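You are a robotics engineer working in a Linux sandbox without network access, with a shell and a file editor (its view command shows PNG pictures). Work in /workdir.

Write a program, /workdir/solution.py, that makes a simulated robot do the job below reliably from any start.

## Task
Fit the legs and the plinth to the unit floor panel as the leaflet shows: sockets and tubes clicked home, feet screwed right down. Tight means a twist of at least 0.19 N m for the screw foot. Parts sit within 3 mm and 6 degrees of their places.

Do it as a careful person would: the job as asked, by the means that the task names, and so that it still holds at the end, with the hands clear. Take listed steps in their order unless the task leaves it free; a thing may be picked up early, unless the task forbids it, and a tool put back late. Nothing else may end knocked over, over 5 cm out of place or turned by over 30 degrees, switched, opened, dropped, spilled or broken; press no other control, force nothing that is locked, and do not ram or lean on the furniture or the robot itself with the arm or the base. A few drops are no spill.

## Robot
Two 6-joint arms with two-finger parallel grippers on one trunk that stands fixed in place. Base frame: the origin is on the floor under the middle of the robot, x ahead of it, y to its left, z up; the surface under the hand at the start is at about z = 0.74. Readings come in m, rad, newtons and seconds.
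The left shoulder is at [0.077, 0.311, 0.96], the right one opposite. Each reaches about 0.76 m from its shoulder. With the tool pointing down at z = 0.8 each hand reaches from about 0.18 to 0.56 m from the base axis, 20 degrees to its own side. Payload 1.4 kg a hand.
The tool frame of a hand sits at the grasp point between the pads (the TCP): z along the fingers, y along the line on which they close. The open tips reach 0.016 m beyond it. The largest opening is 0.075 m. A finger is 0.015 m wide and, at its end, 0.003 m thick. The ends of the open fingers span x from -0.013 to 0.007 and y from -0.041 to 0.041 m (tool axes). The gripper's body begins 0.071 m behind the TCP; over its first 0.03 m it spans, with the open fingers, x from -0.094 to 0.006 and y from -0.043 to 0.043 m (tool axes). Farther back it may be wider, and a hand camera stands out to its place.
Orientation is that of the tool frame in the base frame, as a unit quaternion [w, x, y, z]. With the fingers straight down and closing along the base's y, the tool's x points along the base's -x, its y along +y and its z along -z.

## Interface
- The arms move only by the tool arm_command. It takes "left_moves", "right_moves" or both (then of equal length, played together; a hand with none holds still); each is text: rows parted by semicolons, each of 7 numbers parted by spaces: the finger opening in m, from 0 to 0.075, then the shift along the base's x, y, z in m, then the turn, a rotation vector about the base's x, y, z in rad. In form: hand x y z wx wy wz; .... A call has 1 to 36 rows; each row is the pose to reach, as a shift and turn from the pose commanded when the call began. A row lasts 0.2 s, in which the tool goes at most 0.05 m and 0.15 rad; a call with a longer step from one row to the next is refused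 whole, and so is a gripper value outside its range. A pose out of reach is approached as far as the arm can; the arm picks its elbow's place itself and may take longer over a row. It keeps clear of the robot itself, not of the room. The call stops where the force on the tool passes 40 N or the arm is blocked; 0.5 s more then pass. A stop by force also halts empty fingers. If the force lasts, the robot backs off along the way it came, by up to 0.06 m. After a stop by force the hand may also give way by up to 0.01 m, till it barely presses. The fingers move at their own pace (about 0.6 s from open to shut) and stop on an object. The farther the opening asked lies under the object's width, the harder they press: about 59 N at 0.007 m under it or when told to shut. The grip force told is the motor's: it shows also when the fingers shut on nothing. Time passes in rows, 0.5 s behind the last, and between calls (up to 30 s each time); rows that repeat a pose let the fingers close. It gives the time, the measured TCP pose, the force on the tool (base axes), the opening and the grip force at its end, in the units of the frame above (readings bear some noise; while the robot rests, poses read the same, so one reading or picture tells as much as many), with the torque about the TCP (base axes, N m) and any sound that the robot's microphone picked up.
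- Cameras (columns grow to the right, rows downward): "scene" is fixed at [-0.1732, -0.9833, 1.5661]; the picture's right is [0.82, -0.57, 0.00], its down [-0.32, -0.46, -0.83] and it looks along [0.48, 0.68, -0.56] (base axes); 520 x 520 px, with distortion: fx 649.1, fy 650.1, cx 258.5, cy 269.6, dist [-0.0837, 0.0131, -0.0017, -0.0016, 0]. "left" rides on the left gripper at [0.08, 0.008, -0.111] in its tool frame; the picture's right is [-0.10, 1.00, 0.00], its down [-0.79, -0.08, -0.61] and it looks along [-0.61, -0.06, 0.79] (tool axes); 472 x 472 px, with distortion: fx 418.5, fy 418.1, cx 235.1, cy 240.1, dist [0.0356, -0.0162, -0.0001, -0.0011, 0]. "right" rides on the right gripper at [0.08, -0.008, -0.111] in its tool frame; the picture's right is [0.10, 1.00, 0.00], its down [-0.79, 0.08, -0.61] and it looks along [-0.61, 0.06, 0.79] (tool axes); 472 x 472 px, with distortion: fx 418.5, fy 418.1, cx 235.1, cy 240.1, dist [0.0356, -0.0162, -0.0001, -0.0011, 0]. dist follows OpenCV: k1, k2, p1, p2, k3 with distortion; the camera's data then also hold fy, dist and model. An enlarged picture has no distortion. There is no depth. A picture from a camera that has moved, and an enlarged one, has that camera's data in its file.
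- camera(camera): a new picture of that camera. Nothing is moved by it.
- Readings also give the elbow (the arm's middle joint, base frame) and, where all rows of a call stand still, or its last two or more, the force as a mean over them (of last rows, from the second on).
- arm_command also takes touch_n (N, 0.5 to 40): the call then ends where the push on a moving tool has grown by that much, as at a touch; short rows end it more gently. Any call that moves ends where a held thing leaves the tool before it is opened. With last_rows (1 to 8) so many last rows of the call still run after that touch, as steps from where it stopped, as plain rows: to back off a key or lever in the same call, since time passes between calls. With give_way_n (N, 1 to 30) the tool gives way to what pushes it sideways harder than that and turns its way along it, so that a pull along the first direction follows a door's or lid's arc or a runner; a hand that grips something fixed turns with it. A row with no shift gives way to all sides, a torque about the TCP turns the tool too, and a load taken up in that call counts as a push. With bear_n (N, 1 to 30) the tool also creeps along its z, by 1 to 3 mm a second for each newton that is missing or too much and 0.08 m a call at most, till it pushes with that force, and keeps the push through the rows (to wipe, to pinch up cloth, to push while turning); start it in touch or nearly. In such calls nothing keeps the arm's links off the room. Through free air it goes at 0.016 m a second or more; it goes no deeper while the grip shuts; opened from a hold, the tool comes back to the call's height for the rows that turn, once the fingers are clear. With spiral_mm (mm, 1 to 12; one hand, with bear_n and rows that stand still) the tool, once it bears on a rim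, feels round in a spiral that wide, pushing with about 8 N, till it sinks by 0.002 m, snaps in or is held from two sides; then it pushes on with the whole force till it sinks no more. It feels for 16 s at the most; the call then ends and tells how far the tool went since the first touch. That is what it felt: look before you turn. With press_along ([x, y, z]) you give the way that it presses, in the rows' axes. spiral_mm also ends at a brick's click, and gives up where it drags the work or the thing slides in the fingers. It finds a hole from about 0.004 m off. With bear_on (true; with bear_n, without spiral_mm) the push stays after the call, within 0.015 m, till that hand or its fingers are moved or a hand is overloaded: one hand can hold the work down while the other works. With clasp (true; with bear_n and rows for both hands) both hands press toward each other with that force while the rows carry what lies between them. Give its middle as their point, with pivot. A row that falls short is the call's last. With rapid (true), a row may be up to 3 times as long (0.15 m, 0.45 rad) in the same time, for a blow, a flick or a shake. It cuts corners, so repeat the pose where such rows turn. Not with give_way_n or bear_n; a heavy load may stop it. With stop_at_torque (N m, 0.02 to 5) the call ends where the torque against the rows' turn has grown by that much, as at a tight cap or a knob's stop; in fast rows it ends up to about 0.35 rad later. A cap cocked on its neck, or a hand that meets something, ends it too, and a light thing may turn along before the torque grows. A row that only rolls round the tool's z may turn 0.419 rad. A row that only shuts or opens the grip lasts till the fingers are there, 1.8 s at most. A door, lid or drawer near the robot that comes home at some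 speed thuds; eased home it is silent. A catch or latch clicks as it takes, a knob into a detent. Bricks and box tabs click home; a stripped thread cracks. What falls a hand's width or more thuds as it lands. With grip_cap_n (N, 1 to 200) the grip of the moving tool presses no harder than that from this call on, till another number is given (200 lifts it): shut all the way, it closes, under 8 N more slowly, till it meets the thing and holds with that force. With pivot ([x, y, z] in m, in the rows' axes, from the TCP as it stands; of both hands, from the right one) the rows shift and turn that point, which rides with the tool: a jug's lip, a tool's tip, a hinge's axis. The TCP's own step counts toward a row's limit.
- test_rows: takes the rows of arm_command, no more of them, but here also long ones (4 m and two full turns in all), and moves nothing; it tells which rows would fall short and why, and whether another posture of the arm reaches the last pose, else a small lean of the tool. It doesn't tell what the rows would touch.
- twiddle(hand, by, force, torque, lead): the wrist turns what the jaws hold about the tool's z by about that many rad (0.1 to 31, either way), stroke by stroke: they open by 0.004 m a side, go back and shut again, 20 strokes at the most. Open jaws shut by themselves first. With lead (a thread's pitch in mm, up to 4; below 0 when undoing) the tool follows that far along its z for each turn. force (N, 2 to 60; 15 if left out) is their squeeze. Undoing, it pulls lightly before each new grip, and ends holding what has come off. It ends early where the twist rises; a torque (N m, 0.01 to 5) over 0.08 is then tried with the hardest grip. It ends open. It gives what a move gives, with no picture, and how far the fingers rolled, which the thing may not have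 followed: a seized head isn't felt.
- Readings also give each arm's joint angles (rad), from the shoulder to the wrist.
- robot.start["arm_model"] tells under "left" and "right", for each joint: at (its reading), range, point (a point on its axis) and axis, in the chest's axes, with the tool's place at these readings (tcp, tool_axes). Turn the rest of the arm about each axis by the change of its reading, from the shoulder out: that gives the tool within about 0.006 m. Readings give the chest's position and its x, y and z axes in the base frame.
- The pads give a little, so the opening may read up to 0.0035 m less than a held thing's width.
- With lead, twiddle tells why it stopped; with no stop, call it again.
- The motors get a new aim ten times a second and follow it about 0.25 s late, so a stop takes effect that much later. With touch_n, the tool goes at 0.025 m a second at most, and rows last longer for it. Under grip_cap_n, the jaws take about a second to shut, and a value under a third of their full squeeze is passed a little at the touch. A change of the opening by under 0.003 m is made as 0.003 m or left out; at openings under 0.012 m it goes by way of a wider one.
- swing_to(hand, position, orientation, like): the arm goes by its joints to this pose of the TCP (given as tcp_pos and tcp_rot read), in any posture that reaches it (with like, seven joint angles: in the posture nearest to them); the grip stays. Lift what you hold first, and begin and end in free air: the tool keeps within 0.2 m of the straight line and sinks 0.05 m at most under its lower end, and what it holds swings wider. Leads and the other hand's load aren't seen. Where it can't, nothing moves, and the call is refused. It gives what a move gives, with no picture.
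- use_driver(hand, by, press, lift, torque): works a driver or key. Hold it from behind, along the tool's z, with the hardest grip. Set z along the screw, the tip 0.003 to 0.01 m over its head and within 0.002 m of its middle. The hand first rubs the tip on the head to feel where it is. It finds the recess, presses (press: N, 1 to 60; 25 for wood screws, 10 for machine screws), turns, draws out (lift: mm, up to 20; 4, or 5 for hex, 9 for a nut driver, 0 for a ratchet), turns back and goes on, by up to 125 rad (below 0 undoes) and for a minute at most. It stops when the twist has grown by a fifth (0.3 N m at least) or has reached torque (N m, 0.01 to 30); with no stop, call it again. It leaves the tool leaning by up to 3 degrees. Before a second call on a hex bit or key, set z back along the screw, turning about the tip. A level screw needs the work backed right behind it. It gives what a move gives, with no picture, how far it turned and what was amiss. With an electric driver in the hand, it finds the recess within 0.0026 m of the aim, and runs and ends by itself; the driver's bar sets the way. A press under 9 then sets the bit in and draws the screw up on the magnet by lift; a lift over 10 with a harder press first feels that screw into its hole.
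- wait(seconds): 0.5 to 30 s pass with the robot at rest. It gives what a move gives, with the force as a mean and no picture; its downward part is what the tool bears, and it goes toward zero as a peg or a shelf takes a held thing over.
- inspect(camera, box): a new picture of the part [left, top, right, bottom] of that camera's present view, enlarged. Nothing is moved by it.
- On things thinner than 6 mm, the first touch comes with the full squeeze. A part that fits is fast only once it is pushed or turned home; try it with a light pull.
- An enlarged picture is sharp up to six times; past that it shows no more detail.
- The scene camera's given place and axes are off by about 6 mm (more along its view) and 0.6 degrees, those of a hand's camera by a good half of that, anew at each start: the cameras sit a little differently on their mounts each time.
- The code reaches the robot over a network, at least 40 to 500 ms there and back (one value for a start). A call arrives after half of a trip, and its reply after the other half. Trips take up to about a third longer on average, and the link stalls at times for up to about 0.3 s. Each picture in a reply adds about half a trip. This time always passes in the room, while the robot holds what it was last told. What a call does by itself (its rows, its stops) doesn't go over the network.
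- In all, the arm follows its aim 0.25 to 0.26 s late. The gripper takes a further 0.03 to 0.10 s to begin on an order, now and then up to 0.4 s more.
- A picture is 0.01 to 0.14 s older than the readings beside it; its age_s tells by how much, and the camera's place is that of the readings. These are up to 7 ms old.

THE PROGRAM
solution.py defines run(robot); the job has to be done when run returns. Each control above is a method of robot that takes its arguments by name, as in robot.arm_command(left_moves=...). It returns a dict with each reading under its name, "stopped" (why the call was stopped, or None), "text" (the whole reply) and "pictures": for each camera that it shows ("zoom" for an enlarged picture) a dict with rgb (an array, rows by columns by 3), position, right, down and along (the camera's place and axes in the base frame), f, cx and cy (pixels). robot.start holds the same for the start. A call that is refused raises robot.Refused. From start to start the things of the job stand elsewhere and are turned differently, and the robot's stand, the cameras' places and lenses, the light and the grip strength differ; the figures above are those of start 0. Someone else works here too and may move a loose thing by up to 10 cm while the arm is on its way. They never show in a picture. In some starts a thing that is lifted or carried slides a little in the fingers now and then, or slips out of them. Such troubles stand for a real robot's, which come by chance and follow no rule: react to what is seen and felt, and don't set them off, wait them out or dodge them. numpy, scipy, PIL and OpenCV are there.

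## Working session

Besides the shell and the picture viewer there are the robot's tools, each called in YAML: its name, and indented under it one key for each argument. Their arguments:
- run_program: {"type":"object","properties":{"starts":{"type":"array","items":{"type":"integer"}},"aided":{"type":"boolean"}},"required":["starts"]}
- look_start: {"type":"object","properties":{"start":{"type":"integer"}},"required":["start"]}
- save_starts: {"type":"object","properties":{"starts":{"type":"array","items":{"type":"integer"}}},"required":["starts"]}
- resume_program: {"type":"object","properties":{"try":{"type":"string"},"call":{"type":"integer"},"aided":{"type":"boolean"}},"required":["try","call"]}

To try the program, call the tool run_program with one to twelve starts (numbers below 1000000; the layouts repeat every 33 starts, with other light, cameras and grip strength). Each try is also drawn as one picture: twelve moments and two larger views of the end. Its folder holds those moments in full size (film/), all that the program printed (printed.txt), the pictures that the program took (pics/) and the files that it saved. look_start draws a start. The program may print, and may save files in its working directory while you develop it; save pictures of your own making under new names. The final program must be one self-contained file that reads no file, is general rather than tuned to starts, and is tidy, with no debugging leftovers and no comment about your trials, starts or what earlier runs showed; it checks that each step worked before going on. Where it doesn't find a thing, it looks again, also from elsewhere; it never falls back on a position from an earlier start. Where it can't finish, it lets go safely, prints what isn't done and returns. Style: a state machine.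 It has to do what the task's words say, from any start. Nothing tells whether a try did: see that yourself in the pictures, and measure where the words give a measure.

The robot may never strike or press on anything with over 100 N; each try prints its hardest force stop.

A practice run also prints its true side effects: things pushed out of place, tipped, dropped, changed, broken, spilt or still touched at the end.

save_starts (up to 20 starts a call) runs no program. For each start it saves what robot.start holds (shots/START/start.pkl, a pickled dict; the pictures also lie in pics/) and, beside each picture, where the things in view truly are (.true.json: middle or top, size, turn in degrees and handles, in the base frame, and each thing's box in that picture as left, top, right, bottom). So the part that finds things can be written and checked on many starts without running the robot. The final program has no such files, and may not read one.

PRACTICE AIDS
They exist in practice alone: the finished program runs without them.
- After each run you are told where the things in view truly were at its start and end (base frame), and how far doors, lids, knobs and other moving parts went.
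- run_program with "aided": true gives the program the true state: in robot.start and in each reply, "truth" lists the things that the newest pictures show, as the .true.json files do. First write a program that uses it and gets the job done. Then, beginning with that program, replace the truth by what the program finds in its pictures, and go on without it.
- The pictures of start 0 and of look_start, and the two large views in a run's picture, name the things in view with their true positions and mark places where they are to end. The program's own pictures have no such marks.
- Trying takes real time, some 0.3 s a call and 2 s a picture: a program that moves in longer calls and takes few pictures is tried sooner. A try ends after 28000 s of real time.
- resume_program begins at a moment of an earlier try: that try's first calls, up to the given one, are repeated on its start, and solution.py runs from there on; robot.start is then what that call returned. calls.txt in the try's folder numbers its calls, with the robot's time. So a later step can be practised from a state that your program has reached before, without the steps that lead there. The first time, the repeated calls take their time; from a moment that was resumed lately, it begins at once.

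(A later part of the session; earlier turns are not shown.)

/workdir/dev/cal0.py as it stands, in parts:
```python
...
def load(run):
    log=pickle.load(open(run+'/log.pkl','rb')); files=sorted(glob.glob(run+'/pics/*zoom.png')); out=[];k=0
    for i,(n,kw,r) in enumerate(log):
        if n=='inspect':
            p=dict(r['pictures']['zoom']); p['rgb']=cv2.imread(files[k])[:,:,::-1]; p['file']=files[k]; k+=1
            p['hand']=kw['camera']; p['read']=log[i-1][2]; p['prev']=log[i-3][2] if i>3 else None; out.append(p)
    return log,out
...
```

```bash
cd /workdir; python3 - <<'P'
import pickle,numpy as np
np.set_printoptions(precision=2,suppress=True,linewidth=200)
L=pickle.load(open('runs/032_start29/log.pkl','rb'))
for side,a in (('left',124),('right',157),('right',287),('left',331),('right',648)):
    print()
    for n in range(a+1,a+8):
        name,kw,r=L[n-117]
        if name!='arm_command' or side+'_moves' not in kw: continue
        rows=np.array([[float(x) for x in row.split()] for row in kw[side+'_moves'].split(';')])
        print(n,len(rows),(rows[-1,1:]*1e3).round(1),np.array(r[side+'_tcp_pos'])*1e3,np.degrees(r[side+'_joint angles'])[[0,1,3,4,5,6]],r[side+'_force'])
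P
```

```text
125 8 [  64.3 -209.1  -54.3  -19.    35.8 -507.6] [543.5  46.8 824.6] [27.27 63.48 42.91 54.37 88.98  0.17] [-11.8, 5.8, -0.6]
129 5 [  4.9  14.6 -29.1  -8.   10.2  61.7] [548.9  58.8 804.8] [25.9  64.57 45.32 51.28 88.92  0.8 ] [-1.3, -0.3, 1.7]
130 6 [ -4.4  -8.4 -16.9   4.4  -8.5 -47.7] [547.2  55.7 798.2] [26.18 64.57 46.7  49.68 88.92  0.57] [0.4, -0.7, 7.0]

158 11 [ 38.  200.8 -62.4  22.8  54.2 518.7] [ 520.3 -157.2  822.4] [17.19 58.1  53.23 61.19 88.58 -4.93] [0.5, -0.4, 1.4]
162 4 [ 16.6 -11.3  -8.2 -19.6 -37.8 -60.3] [ 528.4 -165.8  808.5] [16.1  60.28 52.31 59.82 89.32 -4.58] [-11.0, -3.1, 0.8]
163 7 [-15.    9.1 -25.6   4.5  40.9  43.7] [ 526.8 -162.6  797.3] [16.5  60.79 53.92 57.7  89.09 -4.7 ] [2.5, 0.6, 5.8]

288 14 [ 164.8  379.1  -18.3   29.7   45.3 1048. ] [ 523.3 -158.6  864.2] [17.02 57.01 45.72 69.1  88.58 -5.61] [-11.2, -3.8, -1.9]
292 5 [  2.8 -17.4 -28.8 -34.9   7.3 -61.4] [ 524.5 -172.2  839.7] [15.7  58.9  47.78 66.81 89.61 -5.39] [-5.0, -1.2, 0.4]
293 6 [  3.8  16.7  10.4  44.2 -54.4  27.2] [ 527.5 -167.3  837.1] [16.1  57.98 49.9  63.88 89.32 -5.39] [9.9, 1.9, 3.4]

332 14 [   59.6  -375.5   -17.5   -19.6    54.  -1099.6] [422.3  63.1 863.3] [32.77 42.23 72.59 57.58 89.21  0.8 ] [-8.1, 4.4, -1.7]
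336 4 [  3.9  16.4 -26.4  12.7  -1.1  30.6] [427.8  75.1 841.8] [31.11 43.37 75.52 53.92 89.32  0.57] [1.6, -1.8, 2.4]
337 6 [ -5.3  -8.1 -13.6  -4.4  -1.8 -14.1] [425.7  73.2 839.3] [31.51 43.37 76.2  53.29 89.38  0.57] [3.5, -0.6, 9.2]

649 9 [ 47.2 225.5  -8.7  14.4  39.1 597.7] [ 403.  -143.2  867.8] [24.52 38.39 79.18 64.29 88.92 -3.61] [-7.0, -3.1, -0.3]
653 5 [  1.8 -18.8 -27.7 -41.   -1.1 -28.8] [ 406.6 -154.5  848.4] [23.32 39.88 81.42 61.08 90.3  -3.5 ] [0.1, 0.3, 1.9]
654 7 [ -6.5  10.5 -16.6  30.5  16.8  46.6] [ 403.6 -152.6  839.6] [23.61 40.39 82.62 59.7  90.01 -3.61] [1.9, 0.5, 7.1]
```

```bash
cd /workdir; wc -l src/*; ls dev; ls runs | tail -5
```

```text
    21 src/00_head.py
    87 src/10_geometry.py
   190 src/20_arm.py
    87 src/30_things.py
   272 src/40_vision.py
   187 src/45_finding.py
   133 src/50_planner.py
   166 src/55_grips.py
   176 src/60_rig.py
    81 src/65_calibration.py
   122 src/70_handling.py
   180 src/72_fitting.py
    92 src/75_screwing.py
   296 src/80_plinth.py
   205 src/90_job.py
  2295 total
base.py
build.sh
cal0.py
cal1.py
cal2.py
cal_0.pkl
cal_17.pkl
cal_6.pkl
e1.py
e2.py
e3.py
e4.py
e5.py
e6.py
ed.py
ff.py
ff2.py
fr1.py
harness.py
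kin.py
kin0.py
layouts.py
lg.py
lib.py
mont.py
p.py
pk.py
pk2.py
q.py
reach.py
s.sh
see.py
shape.py
t1.py
t2.py
t3.py
t4.py
t5.py
tr.sh
x1.py
x10.py
x2.py
x20.py
x21.py
x22.py
x3.py
x30.py
x4.py
x5.py
x6.py
x7.py
x8.py
x9.py
031_start4
031_start6
031_start7
032_start29
033_start29
```

```bash
cd /workdir; cat src/00_head* src/10_geometry* src/20_arm*
```

```text
"""Fits the legs and the plinth to the unit floor panel, in the order of the leaflet."""
import itertools

import cv2
import numpy as np
from scipy.optimize import least_squares
from scipy.spatial.transform import Rotation

cv2.setNumThreads(1)
DEG = np.pi / 180
UP = np.array([0.0, 0.0, 1.0])
TABLE = 0.74
CHANCE = np.random.default_rng(0)


class Setback(Exception):
    """A step did not work; where: the place at which things are no longer as they were believed to be."""

    def __init__(self, why, where=None):
        super().__init__(why)
        self.where = where
# ---------------------------------------------------------------- poses (4 x 4, singly or stacked)

def shift(x=0.0, y=0.0, z=0.0):
    pose = np.tile(np.eye(4), np.broadcast(x, y, z).shape + (1, 1))
    pose[..., 0, 3], pose[..., 1, 3], pose[..., 2, 3] = x, y, z
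    return pose


def spin(axis, angle):
    i, j = {"x": (1, 2), "y": (2, 0), "z": (0, 1)}[axis]
    pose = np.tile(np.eye(4), np.shape(angle) + (1, 1))
    pose[..., i, i] = pose[..., j, j] = np.cos(angle)
    pose[..., j, i] = np.sin(angle)
    pose[..., i, j] = -np.sin(angle)
    return pose


def inverse(pose):
    return np.linalg.inv(pose)


def place(pose, points):
    return points @ np.swapaxes(pose[..., :3, :3], -1, -2) + pose[..., None, :3, 3]


def origin(pose):
    return pose[..., :3, 3]


def axis_of(pose, axis):
    return pose[..., :3, "xyz".index(axis)]


def heading(pose):
    return np.arctan2(pose[..., 1, 0], pose[..., 0, 0])


def lean_of(pose):
    return np.arccos(np.clip(pose[..., 2, 2], -1, 1))


def moved(pose, by):
    pose = pose.copy()
    pose[..., :3, 3] += by
    return pose


def twisted(pose, twist, pivot):
    """The pose turned about the pivot by twist[3:] and shifted by twist[:3]."""
    turn = Rotation.from_rotvec(twist[3:]).as_matrix()
    change = shift(*(pivot + twist[:3] - turn @ pivot))
    change[:3, :3] = turn
    return change @ pose


def between(start, end):
    """Shift and rotation vector that lead from one pose to another."""
    turn = end[..., :3, :3] @ np.swapaxes(start[..., :3, :3], -1, -2)
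    return np.concatenate([origin(end) - origin(start), Rotation.from_matrix(turn).as_rotvec()], -1)


def glide(start, end, step=0.01):
    """Poses along the straight way from start to end, without the start."""
    twist = between(start, end)
    count = int(max(norm(twist[:3]), 0.25 * norm(twist[3:])) / step) + 1
    return np.array([twisted(start, twist * k / count, origin(start)) for k in range(1, count + 1)])


def norm(vectors):
    return np.linalg.norm(vectors, axis=-1)


def unit(vectors):
    return vectors / (norm(vectors)[..., None] + 1e-12)


def wrapped(angle):
    return (angle + np.pi) % (2 * np.pi) - np.pi


def grid(*values):
    return [v.ravel() for v in np.meshgrid(*values, indexing="ij")]


def pointing(yaw, tilt):
    """Tool axes with the fingers down, tilted away from the hand camera, then turned by yaw."""
    return spin("z", yaw) @ spin("y", np.pi - np.asarray(tilt))
# ---------------------------------------------------------------- the arms

UPPER_ARM = 0.264
FOREARM = np.array([0.245, 0.06])
WRIST = 0.074
HAND = shift(0.1663, 0, -0.044) @ spin("y", np.pi / 2)
LOWEST = np.array([-2.0, -1.0, -1.5, -1.536, -1.536, -2.059])
HIGHEST = np.array([2.0, 2.0, 1.45, 1.536, 1.536, 2.059])
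STIFFNESS = np.array([80.0, 80.0, 80.0, 10.0, 10.0, 10.0])
OPEN = 0.075


class Arm:
    """Kinematics of one arm, and the gap between its readings, its commands and where it truly is.

    The links lie off the readings by an offset, by sag under their weight and by play in the gears.
    The readings trail the commands by up to a dead band; lag says how much of it (-1 to 1) is taken up, and more
    than that is a push on something. push is the force and torque that the tool is to put on what it touches.
    """

    GEAR_PLAY = np.array([0.14, 0.09, 0.03, 0.0, 0.07, 0.02]) * DEG
    LOAD_FRICTION = np.array([0, 0.11, 0.06, 0, 0, 0])

    def __init__(self, name, start):
        self.name = name
        self.side = 1 if name == "left" else -1
        self.base = np.array([0.06, 0.3 * self.side, 0.96])
        self.offset = np.zeros(6)
        self.flex = np.array([0.05, 0.05, 0.05, 1.0, 0.7, 0.7]) * DEG
        self.friction = np.array([0.38, 0.75, 0.85, 0.9, 0.72, 0.78]) * DEG
        self.lag = np.zeros(6)
        self.opening = OPEN
        self.load, self.held_width = None, 0.0
        self.push = None
        self.note(start)
        self.given_mount = inverse(self.forward(self.read)) @ camera_pose(start["pictures"][name])
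        self.mount = self.given_mount

    def note(self, reply):
        q = reply[self.name + "_joint angles"]
        self.read = np.array([-self.side * q[0], q[1], q[3] - np.pi / 2, q[4],
                              self.side * (q[5] - np.pi / 2), -self.side * q[6]])
        self.force = np.array(reply[self.name + "_force"])
        self.torque = np.array(reply[self.name + "_ft_torque"])
        self.width = reply[self.name + "_gripper_width"]

    def links(self, joints):
        """The frames behind each joint, and the tool's."""
        q = np.moveaxis(joints, -1, 0)
        steps = [shift(*self.base) @ spin("z", q[0]), shift(0.02) @ spin("y", q[1]),
                 shift(z=UPPER_ARM) @ spin("y", q[2]), shift(FOREARM[0], 0, FOREARM[1]) @ spin("y", q[3]),
                 shift(WRIST) @ spin("z", q[4]), spin("x", q[5]), HAND]
        return list(itertools.accumulate(steps, np.matmul))

    def forward(self, joints):
        return self.links(joints)[-1]

    def solve(self, tool):
        """Joint angles for tool poses, and how far (rad) they keep from all limits; below 0: out of reach."""
        wrist = tool @ inverse(HAND)
        x, y, z = np.moveaxis(origin(wrist) - self.base, -1, 0)
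        swing = np.arctan2(y, x)
        m = spin("z", -swing) @ wrist
        pitch = np.arctan2(-m[..., 2, 0], m[..., 0, 0])
        pitch = np.where(pitch < -2, pitch + 2 * np.pi, pitch)
        out, rise = np.hypot(x, y) - 0.02 - WRIST * np.cos(pitch), z + WRIST * np.sin(pitch)
        span, fore = np.hypot(out, rise), norm(FOREARM)
        at_shoulder = np.arccos(np.clip((UPPER_ARM ** 2 + span ** 2 - fore ** 2) / (2 * UPPER_ARM * span), -1, 1))
        at_wrist = np.arccos(np.clip((fore ** 2 + span ** 2 - UPPER_ARM ** 2) / (2 * fore * span), -1, 1))
        shoulder = np.pi / 2 - np.arctan2(rise, out) - at_shoulder
        slope = np.arctan2(FOREARM[1], FOREARM[0]) - np.arctan2(rise, out) + at_wrist
        joints = np.stack([swing, shoulder, slope - shoulder, pitch - slope, np.arcsin(np.clip(m[..., 1, 0], -1, 1)),
                           np.arctan2(-m[..., 1, 2], m[..., 1, 1])], -1)
        read = joints - self.offset
        room = np.minimum(read - LOWEST, HIGHEST - read).min(-1)
        room = np.minimum(room, 1.4 - np.abs(joints[..., 4]))
        return joints, np.minimum(room, 8 * (UPPER_ARM + fore - span))

    def gravity(self, joints):
        links = self.links(joints)
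        weights = [(origin(links[2]), 1.15), (origin(links[3]), 0.75), (origin(links[4]), 0.55),
                   (origin(links[5]) + 0.06 * axis_of(links[5], "x"), 0.7)]
        moments = [sum(np.sum(axis_of(links[j], axis) * np.cross(at - origin(links[j]), -9.81 * mass * UP), -1)
                       for at, mass in weights[min(max(j - 1, 0), 3):]) for j, axis in enumerate("zyyyzx")]
        return np.stack(moments, -1)

    def moments(self, joints, push):
        """The joint torques that make the tool push with a force and a torque."""
        links = self.links(joints)
        return np.stack([np.sum(axis_of(link, axis) * (np.cross(origin(links[-1]) - origin(link), push[:3]) + push[3:]), -1)
                         for link, axis in zip(links, "zyyyzx")], -1)

    def bias(self, joints):
        return self.offset + self.flex * self.gravity(joints)

    def band(self, joints):
        return self.friction * (1 + self.LOAD_FRICTION * np.abs(self.gravity(joints)))

    def slack(self, lag):
        return -self.GEAR_PLAY * np.clip(lag, -1, 1)

    def true(self, read, lag):
        strain = self.flex * STIFFNESS * self.band(read) * (lag - np.clip(lag, -1.3, 1.3))
        return read + self.bias(read + self.offset) + self.slack(lag) - strain

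    @property
    def joints(self):
        return self.true(self.read, self.lag)

    @property
    def tool(self):
        return self.forward(self.joints)

    @property
    def aim(self):
        """The command that stands."""
        return self.read + self.lag * self.band(self.read)

    @property
    def span(self):
        """How far the fingers will be apart."""
        return self.width if self.load else self.opening

    def aims(self, path):
        """Commands that take the links along a path of true joint angles, and the lag at each."""
        joints = np.vstack([self.joints, path])
        wanted = joints - self.bias(joints)
        lags = [np.clip(self.lag, -1.3, 1.3)]
        for step in np.diff(wanted, axis=0):
            lags.append(np.clip(lags[-1] + step / (0.08 * DEG), np.minimum(lags[-1], -1), np.maximum(lags[-1], 1)))
        lags = np.array(lags)
        aims = wanted - self.slack(lags) + lags * self.band(wanted)
        if self.push is not None:
            aims += (1 / STIFFNESS + self.flex) * self.moments(joints, self.push)
        aims[0] = self.aim
        return aims, lags

    def observe(self, reply, aim, lag):
        """Takes the readings after a command, and learns the dead bands from joints that turned round."""
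        before, lag_before = self.read, self.lag
        self.note(reply)
        if aim is None:
            self.lag = np.zeros(6)
            return
        went, seen = self.read - before, (aim - self.read) / self.band(self.read)
        if self.push is not None:
            self.lag = seen
            return
        dragged = (np.abs(went) > 0.3 * DEG) & (np.abs(lag) > 0.95)
        turned = dragged & (np.abs(went) > DEG) & (lag * lag_before < -0.7)
        far = min(1.0, 0.3 + np.abs(went).max() / (15 * DEG))
        self.friction = self.friction * (1 + (0.2 - 0.12 * far) * turned * np.clip((np.abs(seen) - 1) / 2, -0.3, 0.3))
        self.lag = np.clip(seen + far * dragged * (np.sign(lag) - seen), -1.3, 1.3)


def drive(robot, paths, hold=2, **options):
    """Sends arms along paths of true joint angles (of equal length) and returns the last reply."""
    plans = {arm: np.hstack(arm.aims(np.atleast_2d(path))) for arm, path in paths.items()}
    needs = []
    for arm, plan in plans.items():
        tools = arm.forward(plan[:, :6])
        steps = between(tools[:-1], tools[1:])
        needs += [norm(steps[:, :3]) / 0.045, norm(steps[:, 3:]) / 0.135]
    counts = np.max(needs, 0).astype(int) + 1
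    ticks = np.concatenate([[0]] + [k + np.arange(1, n + 1) / n for k, n in enumerate(counts)] + [[len(counts)] * hold])
    plans = {arm: np.array([np.interp(ticks, np.arange(len(plan)), column) for column in plan.T]).T
             for arm, plan in plans.items()}
    for first in range(0, len(ticks) - 1, 36):
        last = min(first + 36, len(ticks) - 1)
        moves = {}
        for arm, plan in plans.items():
            tools = arm.forward(plan[first:last + 1, :6])
            moves[arm.name + "_moves"] = as_rows(arm.opening, between(tools[0], tools[1:]))
        reply = robot.arm_command(**moves, **options)
        unknown = reply["stopped"] or "out of reach" in reply["text"] or "bear_n" in options
        for arm, plan in plans.items():
            arm.observe(reply, None if unknown else plan[last, :6], plan[last, 6:])
        if reply["stopped"]:
            break
    return reply


def as_rows(opening, twists):
    return "; ".join(" ".join(f"{value:.5f}" for value in (opening, *twist)) for twist in twists)


def camera_pose(picture):
    pose = shift(*picture["position"])
    pose[:3, :3] = Rotation.from_matrix(np.c_[picture["right"], picture["down"], picture["along"]]).as_matrix()
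    return pose
```

```bash
cd /workdir; cat src/60_rig*
```

```text
# ---------------------------------------------------------------- moving and looking

class Rig:
    """Both arms with their cameras, and what is known of the things around them."""

    def __init__(self, robot):
        self.robot = robot
        self.arms = [Arm(name, robot.start) for name in ("right", "left")]
        self.casts = {"right": 0.3, "left": 0.3, "scene": 0.3}
        self.frames = {name: picture["rgb"].shape[:2] for name, picture in robot.start["pictures"].items()}
        self.latest = {}
        self.panel, self.clicks = None, 0
        self.things = [Thing(PLATFORM, shift())]

    def other(self, arm):
        return self.arms[1 - self.arms.index(arm)]

    def obstacles(self, *left_out):
        return [thing for thing in self.things if thing not in left_out]

    def loose(self, kind):
        return [thing for thing in self.things if thing.kind is kind and thing.seat is None]

    def fitted(self, kind=None, hole=None):
        return [thing for thing in self.things if thing.seat and kind in (None, thing.kind) and hole in (None, thing.seat[1])]

    def seat(self, kind, hole):
        return self.panel.pose @ (PLINTH_SEAT if kind is PLINTH else shift(*HOLES[hole] + SEATS[kind][0] * UP))

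    def place_panel(self, pose):
        """Takes a new pose of the panel, and with it of all that is fitted to it."""
        change = shift(*origin(pose)[:2], self.panel.pose[2, 3]) @ spin("z", heading(pose)) @ inverse(self.panel.pose)
        for thing in [self.panel] + self.fitted():
            thing.pose = change @ thing.pose

    def resting(self, arm):
        return np.array([0.45 * arm.side, -0.2, 0.25, 1.35, 0, 0])

    def park(self, arm):
        if np.abs(arm.joints - self.resting(arm)).max() > 0.2:
            self.travel(arm, self.resting(arm), hold=0, alone=False)

    def move(self, paths, hold=2, **options):
        reply = drive(self.robot, paths, hold, **options)
        self.clicks += "snap" in reply["text"] or "click" in reply["text"]
        for arm in paths:
            if arm.load and arm.width < arm.held_width - 0.005:
                where, arm.load = origin(arm.tool), None
                raise Setback(f"a part slipped out of the {arm.name} hand", where)
        return reply

    def slide(self, arm, *tools, step=0.012, hold=2):
        """Goes straight from pose to pose."""
        path = np.vstack([glide(start, end, step) for start, end in zip((arm.tool,) + tools, tools)])
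        return self.move({arm: arm.solve(path)[0]}, hold)

    def back_off(self, arm):
        """Draws the hand away from what it is close to."""
        arm.push = None
        tools = way_out(arm.tool, LIFT)
        if clearance(arm, arm.joints, self.things, load=arm.load) < 0.015 and arm.solve(np.array(tools))[1].min() > 0:
            self.slide(arm, *tools)

    def set_jaws(self, openings, **options):
        for arm, opening in openings.items():
            arm.opening = opening
        reply = self.robot.arm_command(**{arm.name + "_moves": as_rows(arm.opening, np.zeros((1, 6))) for arm in openings},
                                       **options)
        for arm in openings:
            aim = arm.aim
            arm.note(reply)
            arm.lag = (aim - arm.read) / arm.band(arm.read)

    def travel(self, arm, goal, hold=2, alone=True):
        """Goes to the joint angles through free air."""
        if alone:
            self.park(self.other(arm))
        for _ in range(3):
            path = route(arm, goal, self.things + [arm_as_thing(self.other(arm))])
            if path is None:
                raise Setback(f"no free way for the {arm.name} arm")
            if not self.move({arm: path}, hold)["stopped"]:
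                return
        raise Setback(f"the {arm.name} arm was stopped on its way")

    def settle(self, arm, tool, within=0.0007):
        """Nudges the arm until the tool is at the pose."""
        for _ in range(3):
            miss = between(arm.tool, tool)
            if norm(miss[:3]) < within and norm(miss[3:]) < 12 * within:
                break
            self.move({arm: arm.solve(tool)[0]})

    def look(self, arm=None, box=None):
        """A picture by the arm's camera, or by the scene camera."""
        name = arm.name if arm else "scene"
        rows, columns = self.frames[name]
        reply = self.robot.inspect(camera=name, box=box or [0, 0, columns, rows])
        self.latest[name] = View(reply["pictures"]["zoom"], arm, self.casts[name])
        return self.latest[name]

    def tour(self, arm, postures):
        """A picture from each posture, nearest first."""
        postures, views = list(postures), []
        while postures:
            goal = postures.pop(int(np.argmin([norm(joints - arm.joints) for joints in postures])))
            self.travel(arm, goal)
            views.append(self.look(arm))
        return views

    def peer(self, arm, points, distances):
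        """A picture from a free posture that shows as many of the points as can be."""
        things = self.things + [arm_as_thing(self.other(arm))]
        postures = viewpoints(arm, points, distances, things, 4000, margin=0.015)[:150]
        solid = [thing for thing in self.things if thing.kind.tone in ("black", "navy")] + things[-1:]
        merits = [self.latest[arm.name].would_show(arm.forward(joints) @ arm.mount, points, solid).mean()
                  - 0.02 * norm(joints - arm.joints) for joints in postures]
        if not merits:
            raise Setback(f"no place to look from for the {arm.name} hand")
        self.travel(arm, postures[np.argmax(merits)], alone=not self.other(arm).load)
        return self.look(arm)

    def sweep(self, arm):
        """Pictures of the table ahead of the arm, from heights that are safe whatever stands there."""
        postures = []
        for bearing, out in itertools.product((-40, -10, 20), (0.24, 0.4)):
            tools = (shift(*arm.base[:2], 0.955) @ spin("z", bearing * DEG * arm.side) @ shift(out)
                     @ pointing(0, np.arange(-0.4, 0.5, 0.05)))
            joints, room = arm.solve(tools)
            postures.append(joints[np.argmax(room > 0.08)])
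        return self.tour(arm, postures)

    def cover(self, points, views, times, arms, worth=0.015, farthest=0.55):
        """More pictures, until each of the points has been seen from so many sides, or no picture is worth while."""
        options = [(view.arm, None, view.pose, view) for view in views]
        for arm in arms:
            sample = self.latest[arm.name]
            near = points[norm(points - arm.base) < 0.85]
            postures = viewpoints(arm, near, (0.22, farthest - 0.05), self.things, margin=0.015)[:250] if len(near) else []
            options += [(arm, joints, arm.forward(joints) @ arm.mount, sample) for joints in postures]
        rays = np.array([points - origin(pose) for _, _, pose, _ in options])
        solid = [thing for thing in self.things if thing.kind in (PLINTH, TUBE)]
        seen = np.array([sample.would_show(pose, points, solid) for _, _, pose, sample in options]) & (norm(rays) < farthest)
        rays, fresh, counts, chosen = rays / norm(rays)[..., None], seen.copy(), np.zeros(len(points)), []
        for turn in range(len(views) + 20):
            gains = fresh @ np.maximum(times - counts, 0)
            best = turn if turn < len(views) else int(np.argmax(gains))
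            if turn >= len(views):
                if gains[best] <= worth * len(points):
                    break
                chosen.append(options[best])
            counts += fresh[best]
            fresh &= ~(seen[best] & (np.sum(rays * rays[best], -1) > np.cos(15 * DEG)))
        return [view for arm in arms for view in self.tour(arm, [joints for own, joints, _, _ in chosen if own is arm])]

    def find_panel(self, arms):
        """Takes the panel's pose afresh from wide views."""
        half, views = PANEL.pieces[0].half[:2], []
        table = Map(0.004, TABLE + 0.018, origin(self.panel.pose), (0.33, 0.33))
        for around, times in ((0.0, 1), (0.1, 2)):
            points = np.column_stack(grid(*np.linspace(-half - around, half + around, 6).T, [0]))
            views += self.cover(place(self.panel.pose, points), views, times, arms, 0.08)
            rough = table.match(table.wood(views), half, heading(self.panel.pose) + np.arange(-40, 41, 2) * DEG)[1]
            rough = moved(rough, table.height * UP)
            legs = [Thing(part.kind, rough @ inverse(self.panel.pose) @ part.pose) for part in self.fitted()]
            found = Thing(PANEL, Fit(views, PANEL, rough, [0.01, 0.01, 0, 0, 0, 0.04], (16, 10, 6, 4, 3), legs).pose)
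            say("  find_panel", len(views), (between(self.panel.pose, found.pose) * 1e3).round(1), round(agreement(found, views, legs), 2))  # dev
            for view in views: keep(f"wide{views.index(view)}", view, [found])  # dev
            if agreement(found, views, legs) > 0.45:
                return self.place_panel(found.pose)
        raise Setback("the panel is not in sight")

    def balance(self, name, views):
        self.casts[name] = colour_cast(views)
        for view in views:
            view.cast = self.casts[name]
```

```bash
cd /workdir; cat src/72_fitting.py src/70_handling.py
```

```text
# ---------------------------------------------------------------- seating a part

CUP = Kind("socket in the panel", "black", SOCKET.pieces[1:])
POST = Kind("socket with its tube", "black", CUP.pieces + [Drum(16, 20, 104.8)])


class Search:
    """Where to try for a hole, given the places at which a pin did not go in."""

    def __init__(self, spread, capture=0.0016):
        self.places = np.stack(np.meshgrid(*[np.arange(-26, 27) * 0.0005] * 2, indexing="ij"), -1)
        self.spared = np.ones(self.places.shape[:2])
        self.spread, self.capture = spread, capture

    def best(self, expected=(0, 0)):
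        odds = self.spared * (np.exp(-0.5 * (norm(self.places - expected) / self.spread) ** 2) + 0.01)
        return self.places.reshape(-1, 2)[np.argmax(cv2.GaussianBlur(odds, (0, 0), 2))]

    def missed(self, at):
        self.spared *= 1 - 0.8 * np.exp(-(norm(self.places - at) / self.capture) ** 4)


class Fitting:
    """Brings a hand's load into its seat, while the other hand's camera watches from the side.

    mouth: where the holding arm's readings have the load's tip as it enters the seat. doubt: the covariance of that.
    """

    def __init__(self, rig, arm, hole, tool):
        self.rig, self.arm, self.hole, self.part, self.watcher = rig, arm, hole, arm.load, None
        self.kind, self.depth = arm.load.kind, SEATS[arm.load.kind][1]
        self.end = shift(z=self.kind.corners[:, 2].min())
        self.turn = inverse(rig.seat(self.kind, hole)) @ tool @ self.part.pose
        self.mouth, self.doubt = self.modelled_mouth(), np.diag([0.005, 0.005, 0.002]) ** 2

    def modelled_mouth(self):
        return origin(self.rig.seat(self.kind, self.hole) @ self.end) + self.depth * UP

    @property
    def tip(self):
        return origin(self.arm.tool @ self.part.pose @ self.end)

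    @property
    def sunk(self):
        return self.mouth[2] - self.tip[2]

    def tool_at(self, height, spot=None):
        """The tool pose with the load upright and its tip so high over the mouth, or over another spot."""
        pose = self.rig.seat(self.kind, self.hole) @ self.turn
        pose[:3, 3] = np.append(self.mouth[:2] if spot is None else spot, self.mouth[2] + height)
        return pose @ inverse(self.part.pose @ self.end)

    def believe(self, mouth, doubt):
        """Weighs a new measure of the mouth against the ones before; one that is far off counts less."""
        news = mouth - self.mouth
        doubt = doubt * max(1.0, news @ np.linalg.solve(self.doubt + doubt, news) / 8)
        gain = self.doubt @ np.linalg.inv(self.doubt + doubt)
        self.mouth, self.doubt = self.mouth + gain @ news, self.doubt - gain @ self.doubt + np.eye(3) * 0.0003 ** 2

    def sight(self, view, aloft=False):
        """Measures the way from the load's tip to the mouth in a view. Returns whether the seat showed.

        While the load is aloft, the watcher's view also tells where the panel lies and how the load leans.
        """
        rig, arm, tip, aside = self.rig, self.arm, self.tip, view.arm is not self.arm
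        load, leeway = Thing(self.kind, arm.tool @ self.part.pose), [0.003, 0.003, 0.002, 0.002, 0.002, 0.008]
        around = [hand_as_thing(arm)] * aside + rig.loose(self.kind) + [
            part for part in rig.fitted() if part.seat[1] != self.hole or part.kind is CLIP]
        if aloft and aside:
            panel = best_fit(view, PANEL, rig.panel.pose, leeway, around + rig.fitted() + [load], self.modelled_mouth())
            say("  panel", (between(rig.panel.pose, panel.pose) * 1e3).round(1), panel.matched, round(panel.share, 2))  # dev
            if panel.share > 0.5 and panel.matched > 70:
                rig.place_panel(panel.pose)
        base, mouth = rig.panel, self.modelled_mouth()
        if self.kind is not SOCKET:
            base = Thing(CUP if self.kind is TUBE else POST, rig.seat(SOCKET, self.hole))
        seat = best_fit(view, base.kind, base.pose, leeway, around + [load], mouth)
        held = best_fit(view, self.kind, load.pose, [0.003] * 3 + [0.015] * 3, around + [base] * (base is not rig.panel), tip)
        seen_tip, seen_mouth = origin(held.pose @ self.end), place(seat.pose @ inverse(base.pose), mouth[None])[0]
        before = self.mouth  # dev
        shows = seat.share > 0.4 and seat.matched > 20
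        if shows and held.share > 0.3:
            ray = unit(tip - origin(view.pose))
            self.believe(tip + seen_mouth - seen_tip,
                         seat.doubt + held.doubt + np.eye(3) * 0.0004 ** 2 + np.outer(ray, ray) * 0.005 ** 2)
            if aloft and aside:
                self.part.pose = inverse(arm.tool) @ moved(held.pose, tip - seen_tip)
        say("  sight", "side" if aside else "own ", "seat", seat.matched, round(seat.share, 2), "held", held.matched, round(held.share, 2), (between(load.pose, held.pose)[3:] / DEG).round(1), "meas", ((tip + seen_mouth - seen_tip - before) * 1e3).round(1), "upd", ((self.mouth - before) * 1e3).round(1), "sd", (np.sqrt(np.diag(self.doubt)) * 1e3).round(1))  # dev
        keep("side" if aside else "own", view, [Thing(base.kind, seat.pose), Thing(self.kind, held.pose)])  # dev
        return shows

    def post_watcher(self):
        """Takes the other hand to where it sees tip and mouth across the holder's line of sight, and is not in the way."""
        rig, arm, watcher = self.rig, self.arm, self.rig.other(self.arm)
        tools = np.array([arm.tool, self.tool_at(-self.depth), way_out(self.tool_at(HOVER), 0)[1]])
        things = rig.things + [arm_as_thing(arm, joints) for joints in arm.solve(tools)[0]]
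        postures = viewpoints(watcher, self.mouth, (0.22, 0.48), things, 5000, margin=0.012)
        cameras = watcher.forward(postures) @ watcher.mount
        sights = self.mouth - origin(cameras)
        merits = (norm(np.cross(unit(sights), unit(self.mouth - origin(arm.tool @ arm.mount)))) - 1.5 * norm(sights)
                  - 2 * (unit(sights)[:, 2] + 0.6) ** 2)
        rings = place(YAWS[::4], np.array([(0.016, 0, 0), (0.028, 0, 0.012), (0.02, 0, -0.015)])).reshape(-1, 3)
        points = np.vstack([self.mouth + rings, self.tip + rings, place(rig.panel.pose, 1.4 * HOLES)])
        solid = [hand_as_thing(arm)] + [thing for thing in rig.things if thing.kind in (TUBE, FOOT, PLINTH)
                                        and thing not in rig.fitted(hole=self.hole)]
        best = sorted(np.argsort(-merits)[:60], key=lambda k: -merits[k]
                      - 2 * rig.latest[watcher.name].would_show(cameras[k], points, solid).mean())
        for joints in postures[best[:3]]:
            if route(watcher, joints, rig.things + [arm_as_thing(arm)]) is not None:
                rig.travel(watcher, joints, alone=False)
                self.watcher = watcher
                return

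    def approach(self):
        """Holds the load over its seat, and looks at both."""
        rig, arm = self.rig, self.arm
        hovers, room = arm.solve(np.array([self.tool_at(height) for height in (0.024, 0.018, 0.012)]))
        rig.travel(arm, hovers[np.argmax(np.minimum(room, 0.02))])
        self.post_watcher()
        views = [sight_load(rig, arm)] + ([rig.look(self.watcher)] if self.watcher else [])
        if not any([self.sight(view, aloft=True) for view in views[::-1]]):
            raise Setback("the panel is not where it was")

    def feel_in(self):
        """Dabs the load on the rim, and slides it there toward the hole, until it sinks in."""
        rig, arm, start, search, drift = self.rig, self.arm, self.mouth[:2], Search(0.0015), np.zeros(2)
        for _ in range(8):
            wish = start + search.best(self.mouth[:2] - start)
            aim = wish - drift
            rig.slide(arm, self.tool_at(HOVER, aim), step=0.01)
            arm.push = np.zeros(6)
            for slid in range(4):
                rig.slide(arm, self.tool_at(-0.008 - 0.001 * slid, aim), step=0.004)
                if self.watcher and (self.sunk < 0.0065 or self.kind is FOOT):
                    self.sight(rig.look(self.watcher))
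                say("  peck" if not slid else "  slide", "aim", ((aim - self.mouth[:2]) * 1e3).round(1), "at", ((self.tip - self.mouth)[:2] * 1e3).round(1), "sunk", round(self.sunk * 1e3, 1), arm.force)  # dev
                if self.sunk > 0.0045:
                    return
                if self.sunk < 0.0018:
                    self.believe(self.tip, np.diag([1.0, 1.0, 0.001]) ** 2)
                    search.missed(self.tip[:2] - start)
                drift = drift + 0.3 * (self.tip[:2] - wish) * (not slid)
                wish = start + search.best(self.mouth[:2] - start)
                aim = aim + wish - self.tip[:2] + 0.0015 * unit(wish - self.tip[:2])
            rig.slide(arm, self.tool_at(HOVER, self.tip[:2]), step=0.005)
            arm.push = None
        raise Setback(f"the {self.kind.name} did not go in")

    def press(self, tool, force):
        """Pushes the load straight down."""
        arm = self.arm
        arm.push = np.r_[-force * UP, np.cross(origin(tool @ self.part.pose) - origin(tool), -force * UP)]
        self.rig.move({arm: arm.solve(tool)[0]})
        say("  press", force, "sunk", round(self.sunk * 1e3, 1), "lean", round(lean_of(arm.tool @ arm.load.pose) / DEG, 1), arm.force)  # dev

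    def send_home(self):
        """Lowers the load, presses it until it clicks if it is one that does, and lets go; a foot is left on its thread."""
        rig, arm, part, clicks, spot = self.rig, self.arm, self.part, self.rig.clicks, self.tip[:2]
        short = THREAD_LENGTH * (self.kind is FOOT)
        if self.kind in (CLIP, FOOT):
            rig.slide(arm, self.tool_at(short - self.depth - 0.004, spot), step=0.008)
            say("  lowered", round((self.sunk - self.depth + short) * 1e3, 1), arm.force)  # dev
            seated = self.sunk > 0.93 * (self.depth - short) - 0.002
        else:
            tool = self.tool_at(-self.depth, spot)
            rig.slide(arm, tool, step=0.005)
            for force in (10, 16, 21, 25, 29, 33):
                if rig.clicks == clicks:
                    self.press(tool, force)
            self.press(tool, 0)
            seated = rig.clicks > clicks
        if not seated:
            rig.slide(arm, self.tool_at(HOVER, spot), step=0.008)
            raise Setback(f"the {self.kind.name} did not go home")
        seat = rig.seat(self.kind, self.hole)
        part.pose = moved(seat @ spin("z", heading(inverse(seat) @ arm.tool @ part.pose)), short * UP)
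        part.seat, part.home = (self.kind, self.hole), self.kind is not FOOT
        rig.things.append(part)
        let_go(rig, arm, opening_for(arm.held_width), LIFT if self.kind is FOOT else self.depth + HOVER)
        verdict(rig, arm, part)  # dev
# ---------------------------------------------------------------- taking and leaving a part

def relocate(rig, view, part, least=0.45):
    """Takes the part's pose from a close view."""
    others = in_front(rig.obstacles(part), view, part.middle)
    fit = best_fit(view, part.kind, part.pose, freedom(part, 0.004), others)
    if part.kind is CLIP:
        turned = [Fit([view], CLIP, fit.pose @ spin("z", turn * DEG), freedom(part, 0.004), (10, 6, 3, 2), others)
                  for turn in range(20, 360, 20)]
        fit = max([fit] + turned, key=lambda other: other.matched + 6 * (other is fit))
    say("  relocate", part.kind.name, (between(part.pose, fit.pose) * 1e3).round(0), fit.matched, round(fit.share, 2))  # dev
    keep("relocate", view, [Thing(part.kind, fit.pose)])  # dev
    if fit.share < (least if part.kind.tone == "black" else 0.3):
        raise Setback(f"the {part.kind.name} is not where it was", part.middle)
    part.pose = fit.pose


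def sight_load(rig, arm, *other_holds):
    """Takes a picture, and from it how the load sits in the fingers."""
    view, load = rig.look(arm), arm.load
    others = [thing for thing in rig.things if thing.kind.tone == load.kind.tone]
    fit = max((best_fit(view, load.kind, view.tool @ hold, [0.002] * 3 + [0.02] * 3, others, origin(view.tool))
               for hold in (load.pose,) + other_holds), key=lambda fit: fit.matched)
    say("  in hand", (between(view.tool @ load.pose, fit.pose) * 1e3).round(1), fit.matched, round(fit.share, 2))  # dev
    keep("hand", view, [Thing(load.kind, fit.pose)])  # dev
    if fit.share > 0.3:
        load.pose = inverse(view.tool) @ fit.pose
    return view


def reach_for(rig, arm, tool):
    """Lowers the open hand to the pose, where it may brush something."""
    above = way_out(tool, LIFT)[0]
    for _ in range(3):
        rig.slide(arm, above)
        rig.settle(arm, above, 0.003)
        arm.push = np.zeros(6)
        rig.slide(arm, tool, step=0.007)
        rig.settle(arm, tool, 0.002)
        say("  reach", (between(tool, arm.tool) * 1e3).round(1))  # dev
        if norm(origin(tool) - origin(arm.tool)) < 0.0045:
            return
        rig.slide(arm, way_out(arm.tool, LIFT)[0], hold=0)
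        arm.push = None
    raise Setback(f"something is in the {arm.name} hand's way", origin(tool))


def take(rig, move):
    """Picks the part up. Returns False, with the part left alone, if a close look calls for another plan."""
    arm, part = move.arm, move.part
    arm.opening = move.opening
    rig.travel(arm, arm.solve(way_out(part.pose @ move.grip, LIFT)[1])[0])
    view, planned = rig.look(arm), part.pose
    relocate(rig, view, part)
    change, tool = between(planned, part.pose), part.pose @ move.grip
    if (part.kind is TUBE and tell_ends(part, [view], rig.obstacles(part)) or norm(change[:3]) > 0.008
            or norm(change[3:]) > 12 * DEG or arm.solve(tool)[1] < 0.005):
        return False
    reach_for(rig, arm, tool)
    rig.set_jaws({arm: 0.0})
    say("  shut", round(arm.width, 4), (between(tool, arm.tool) * 1e3).round(1), arm.force)  # dev
    if not move.width - 0.006 < arm.width < move.width + 0.004:
        let_go(rig, arm, move.opening, LIFT)
        raise Setback(f"the {part.kind.name} was missed", part.middle)
    aside = inverse(arm.tool) @ tool
    aside[1, 3] = 0.0
    rig.things.remove(part)
    arm.load, arm.held_width, part.pose = part, arm.width, aside @ inverse(move.hold)
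    risen = moved(arm.tool, (LIFT + 0.005) * UP)
    rig.slide(arm, risen, hold=0)
    arm.push = None
    rig.slide(arm, way_out(risen, 0)[1])
    sight_load(rig, arm, *[aside @ inverse(move.grip)] * (not np.allclose(move.grip, move.hold)))
    return True


def drag(rig, arm, start, end):
    """Draws a thing along between the open fingers."""
    arm.opening = DRAG_OPENING
    rig.travel(arm, arm.solve(way_out(start, LIFT)[1])[0])
    reach_for(rig, arm, start)
    rig.slide(arm, end, step=0.003)
    let_go(rig, arm, DRAG_OPENING, LIFT)


def let_go(rig, arm, opening, rise):
    """Opens the fingers and draws the hand clear."""
    arm.load = None
    rig.set_jaws({arm: opening})
    risen, out = way_out(arm.tool, rise)
    rig.slide(arm, risen, hold=0)
    arm.push = None
    rig.slide(arm, out)


def best_tool(rig, arm, poses, rise, fussy):
    """The easiest tool pose that puts the load at one of the poses, turned about its axis if it is round; or None."""
    turns = YAWS[:1] if arm.load.kind is CLIP else spin("z", np.arange(0, 360, 5) * DEG)
    tools = (np.reshape(poses, (-1, 1, 4, 4)) @ turns @ inverse(arm.load.pose)).reshape(-1, 4, 4)
    costs = effort(arm, tools, rise, rig.things, opening_for(arm.held_width), fussy, 0.2)
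    return tools[np.argmin(costs)] if np.isfinite(costs).any() else None


def set_down(rig, arm, rest=None):
    """Leaves the load at a pose in which it rests; or else wherever and however that is easiest."""
    part = arm.load
    tool = None if rest is None else best_tool(rig, arm, rest, LIFT, 1.0)
    if tool is None:
        tool = best_tool(rig, arm, rests_at(part.kind, free_spots(rig.arms, rig.panel.pose, rig.things), part.kind.rests), LIFT, 1.0)
    if tool is None:
        raise Setback(f"no place for the {part.kind.name}")
    rest = tool @ part.pose
    rig.travel(arm, arm.solve(way_out(tool, LIFT)[1])[0])
    sight_load(rig, arm)
    tool = rest @ inverse(part.pose)
    rig.slide(arm, moved(tool, LIFT * UP), moved(tool, 0.01 * UP))
    arm.push = np.zeros(6)
    rig.slide(arm, moved(tool, -0.004 * UP), step=0.004)
    say("  down", (between(tool, arm.tool) * 1e3).round(1), arm.force)  # dev
    part.pose = moved(rest, (origin(arm.tool @ part.pose) - origin(rest)) * (1, 1, 0))
    rig.things.append(part)
    let_go(rig, arm, opening_for(arm.held_width), LIFT)
```

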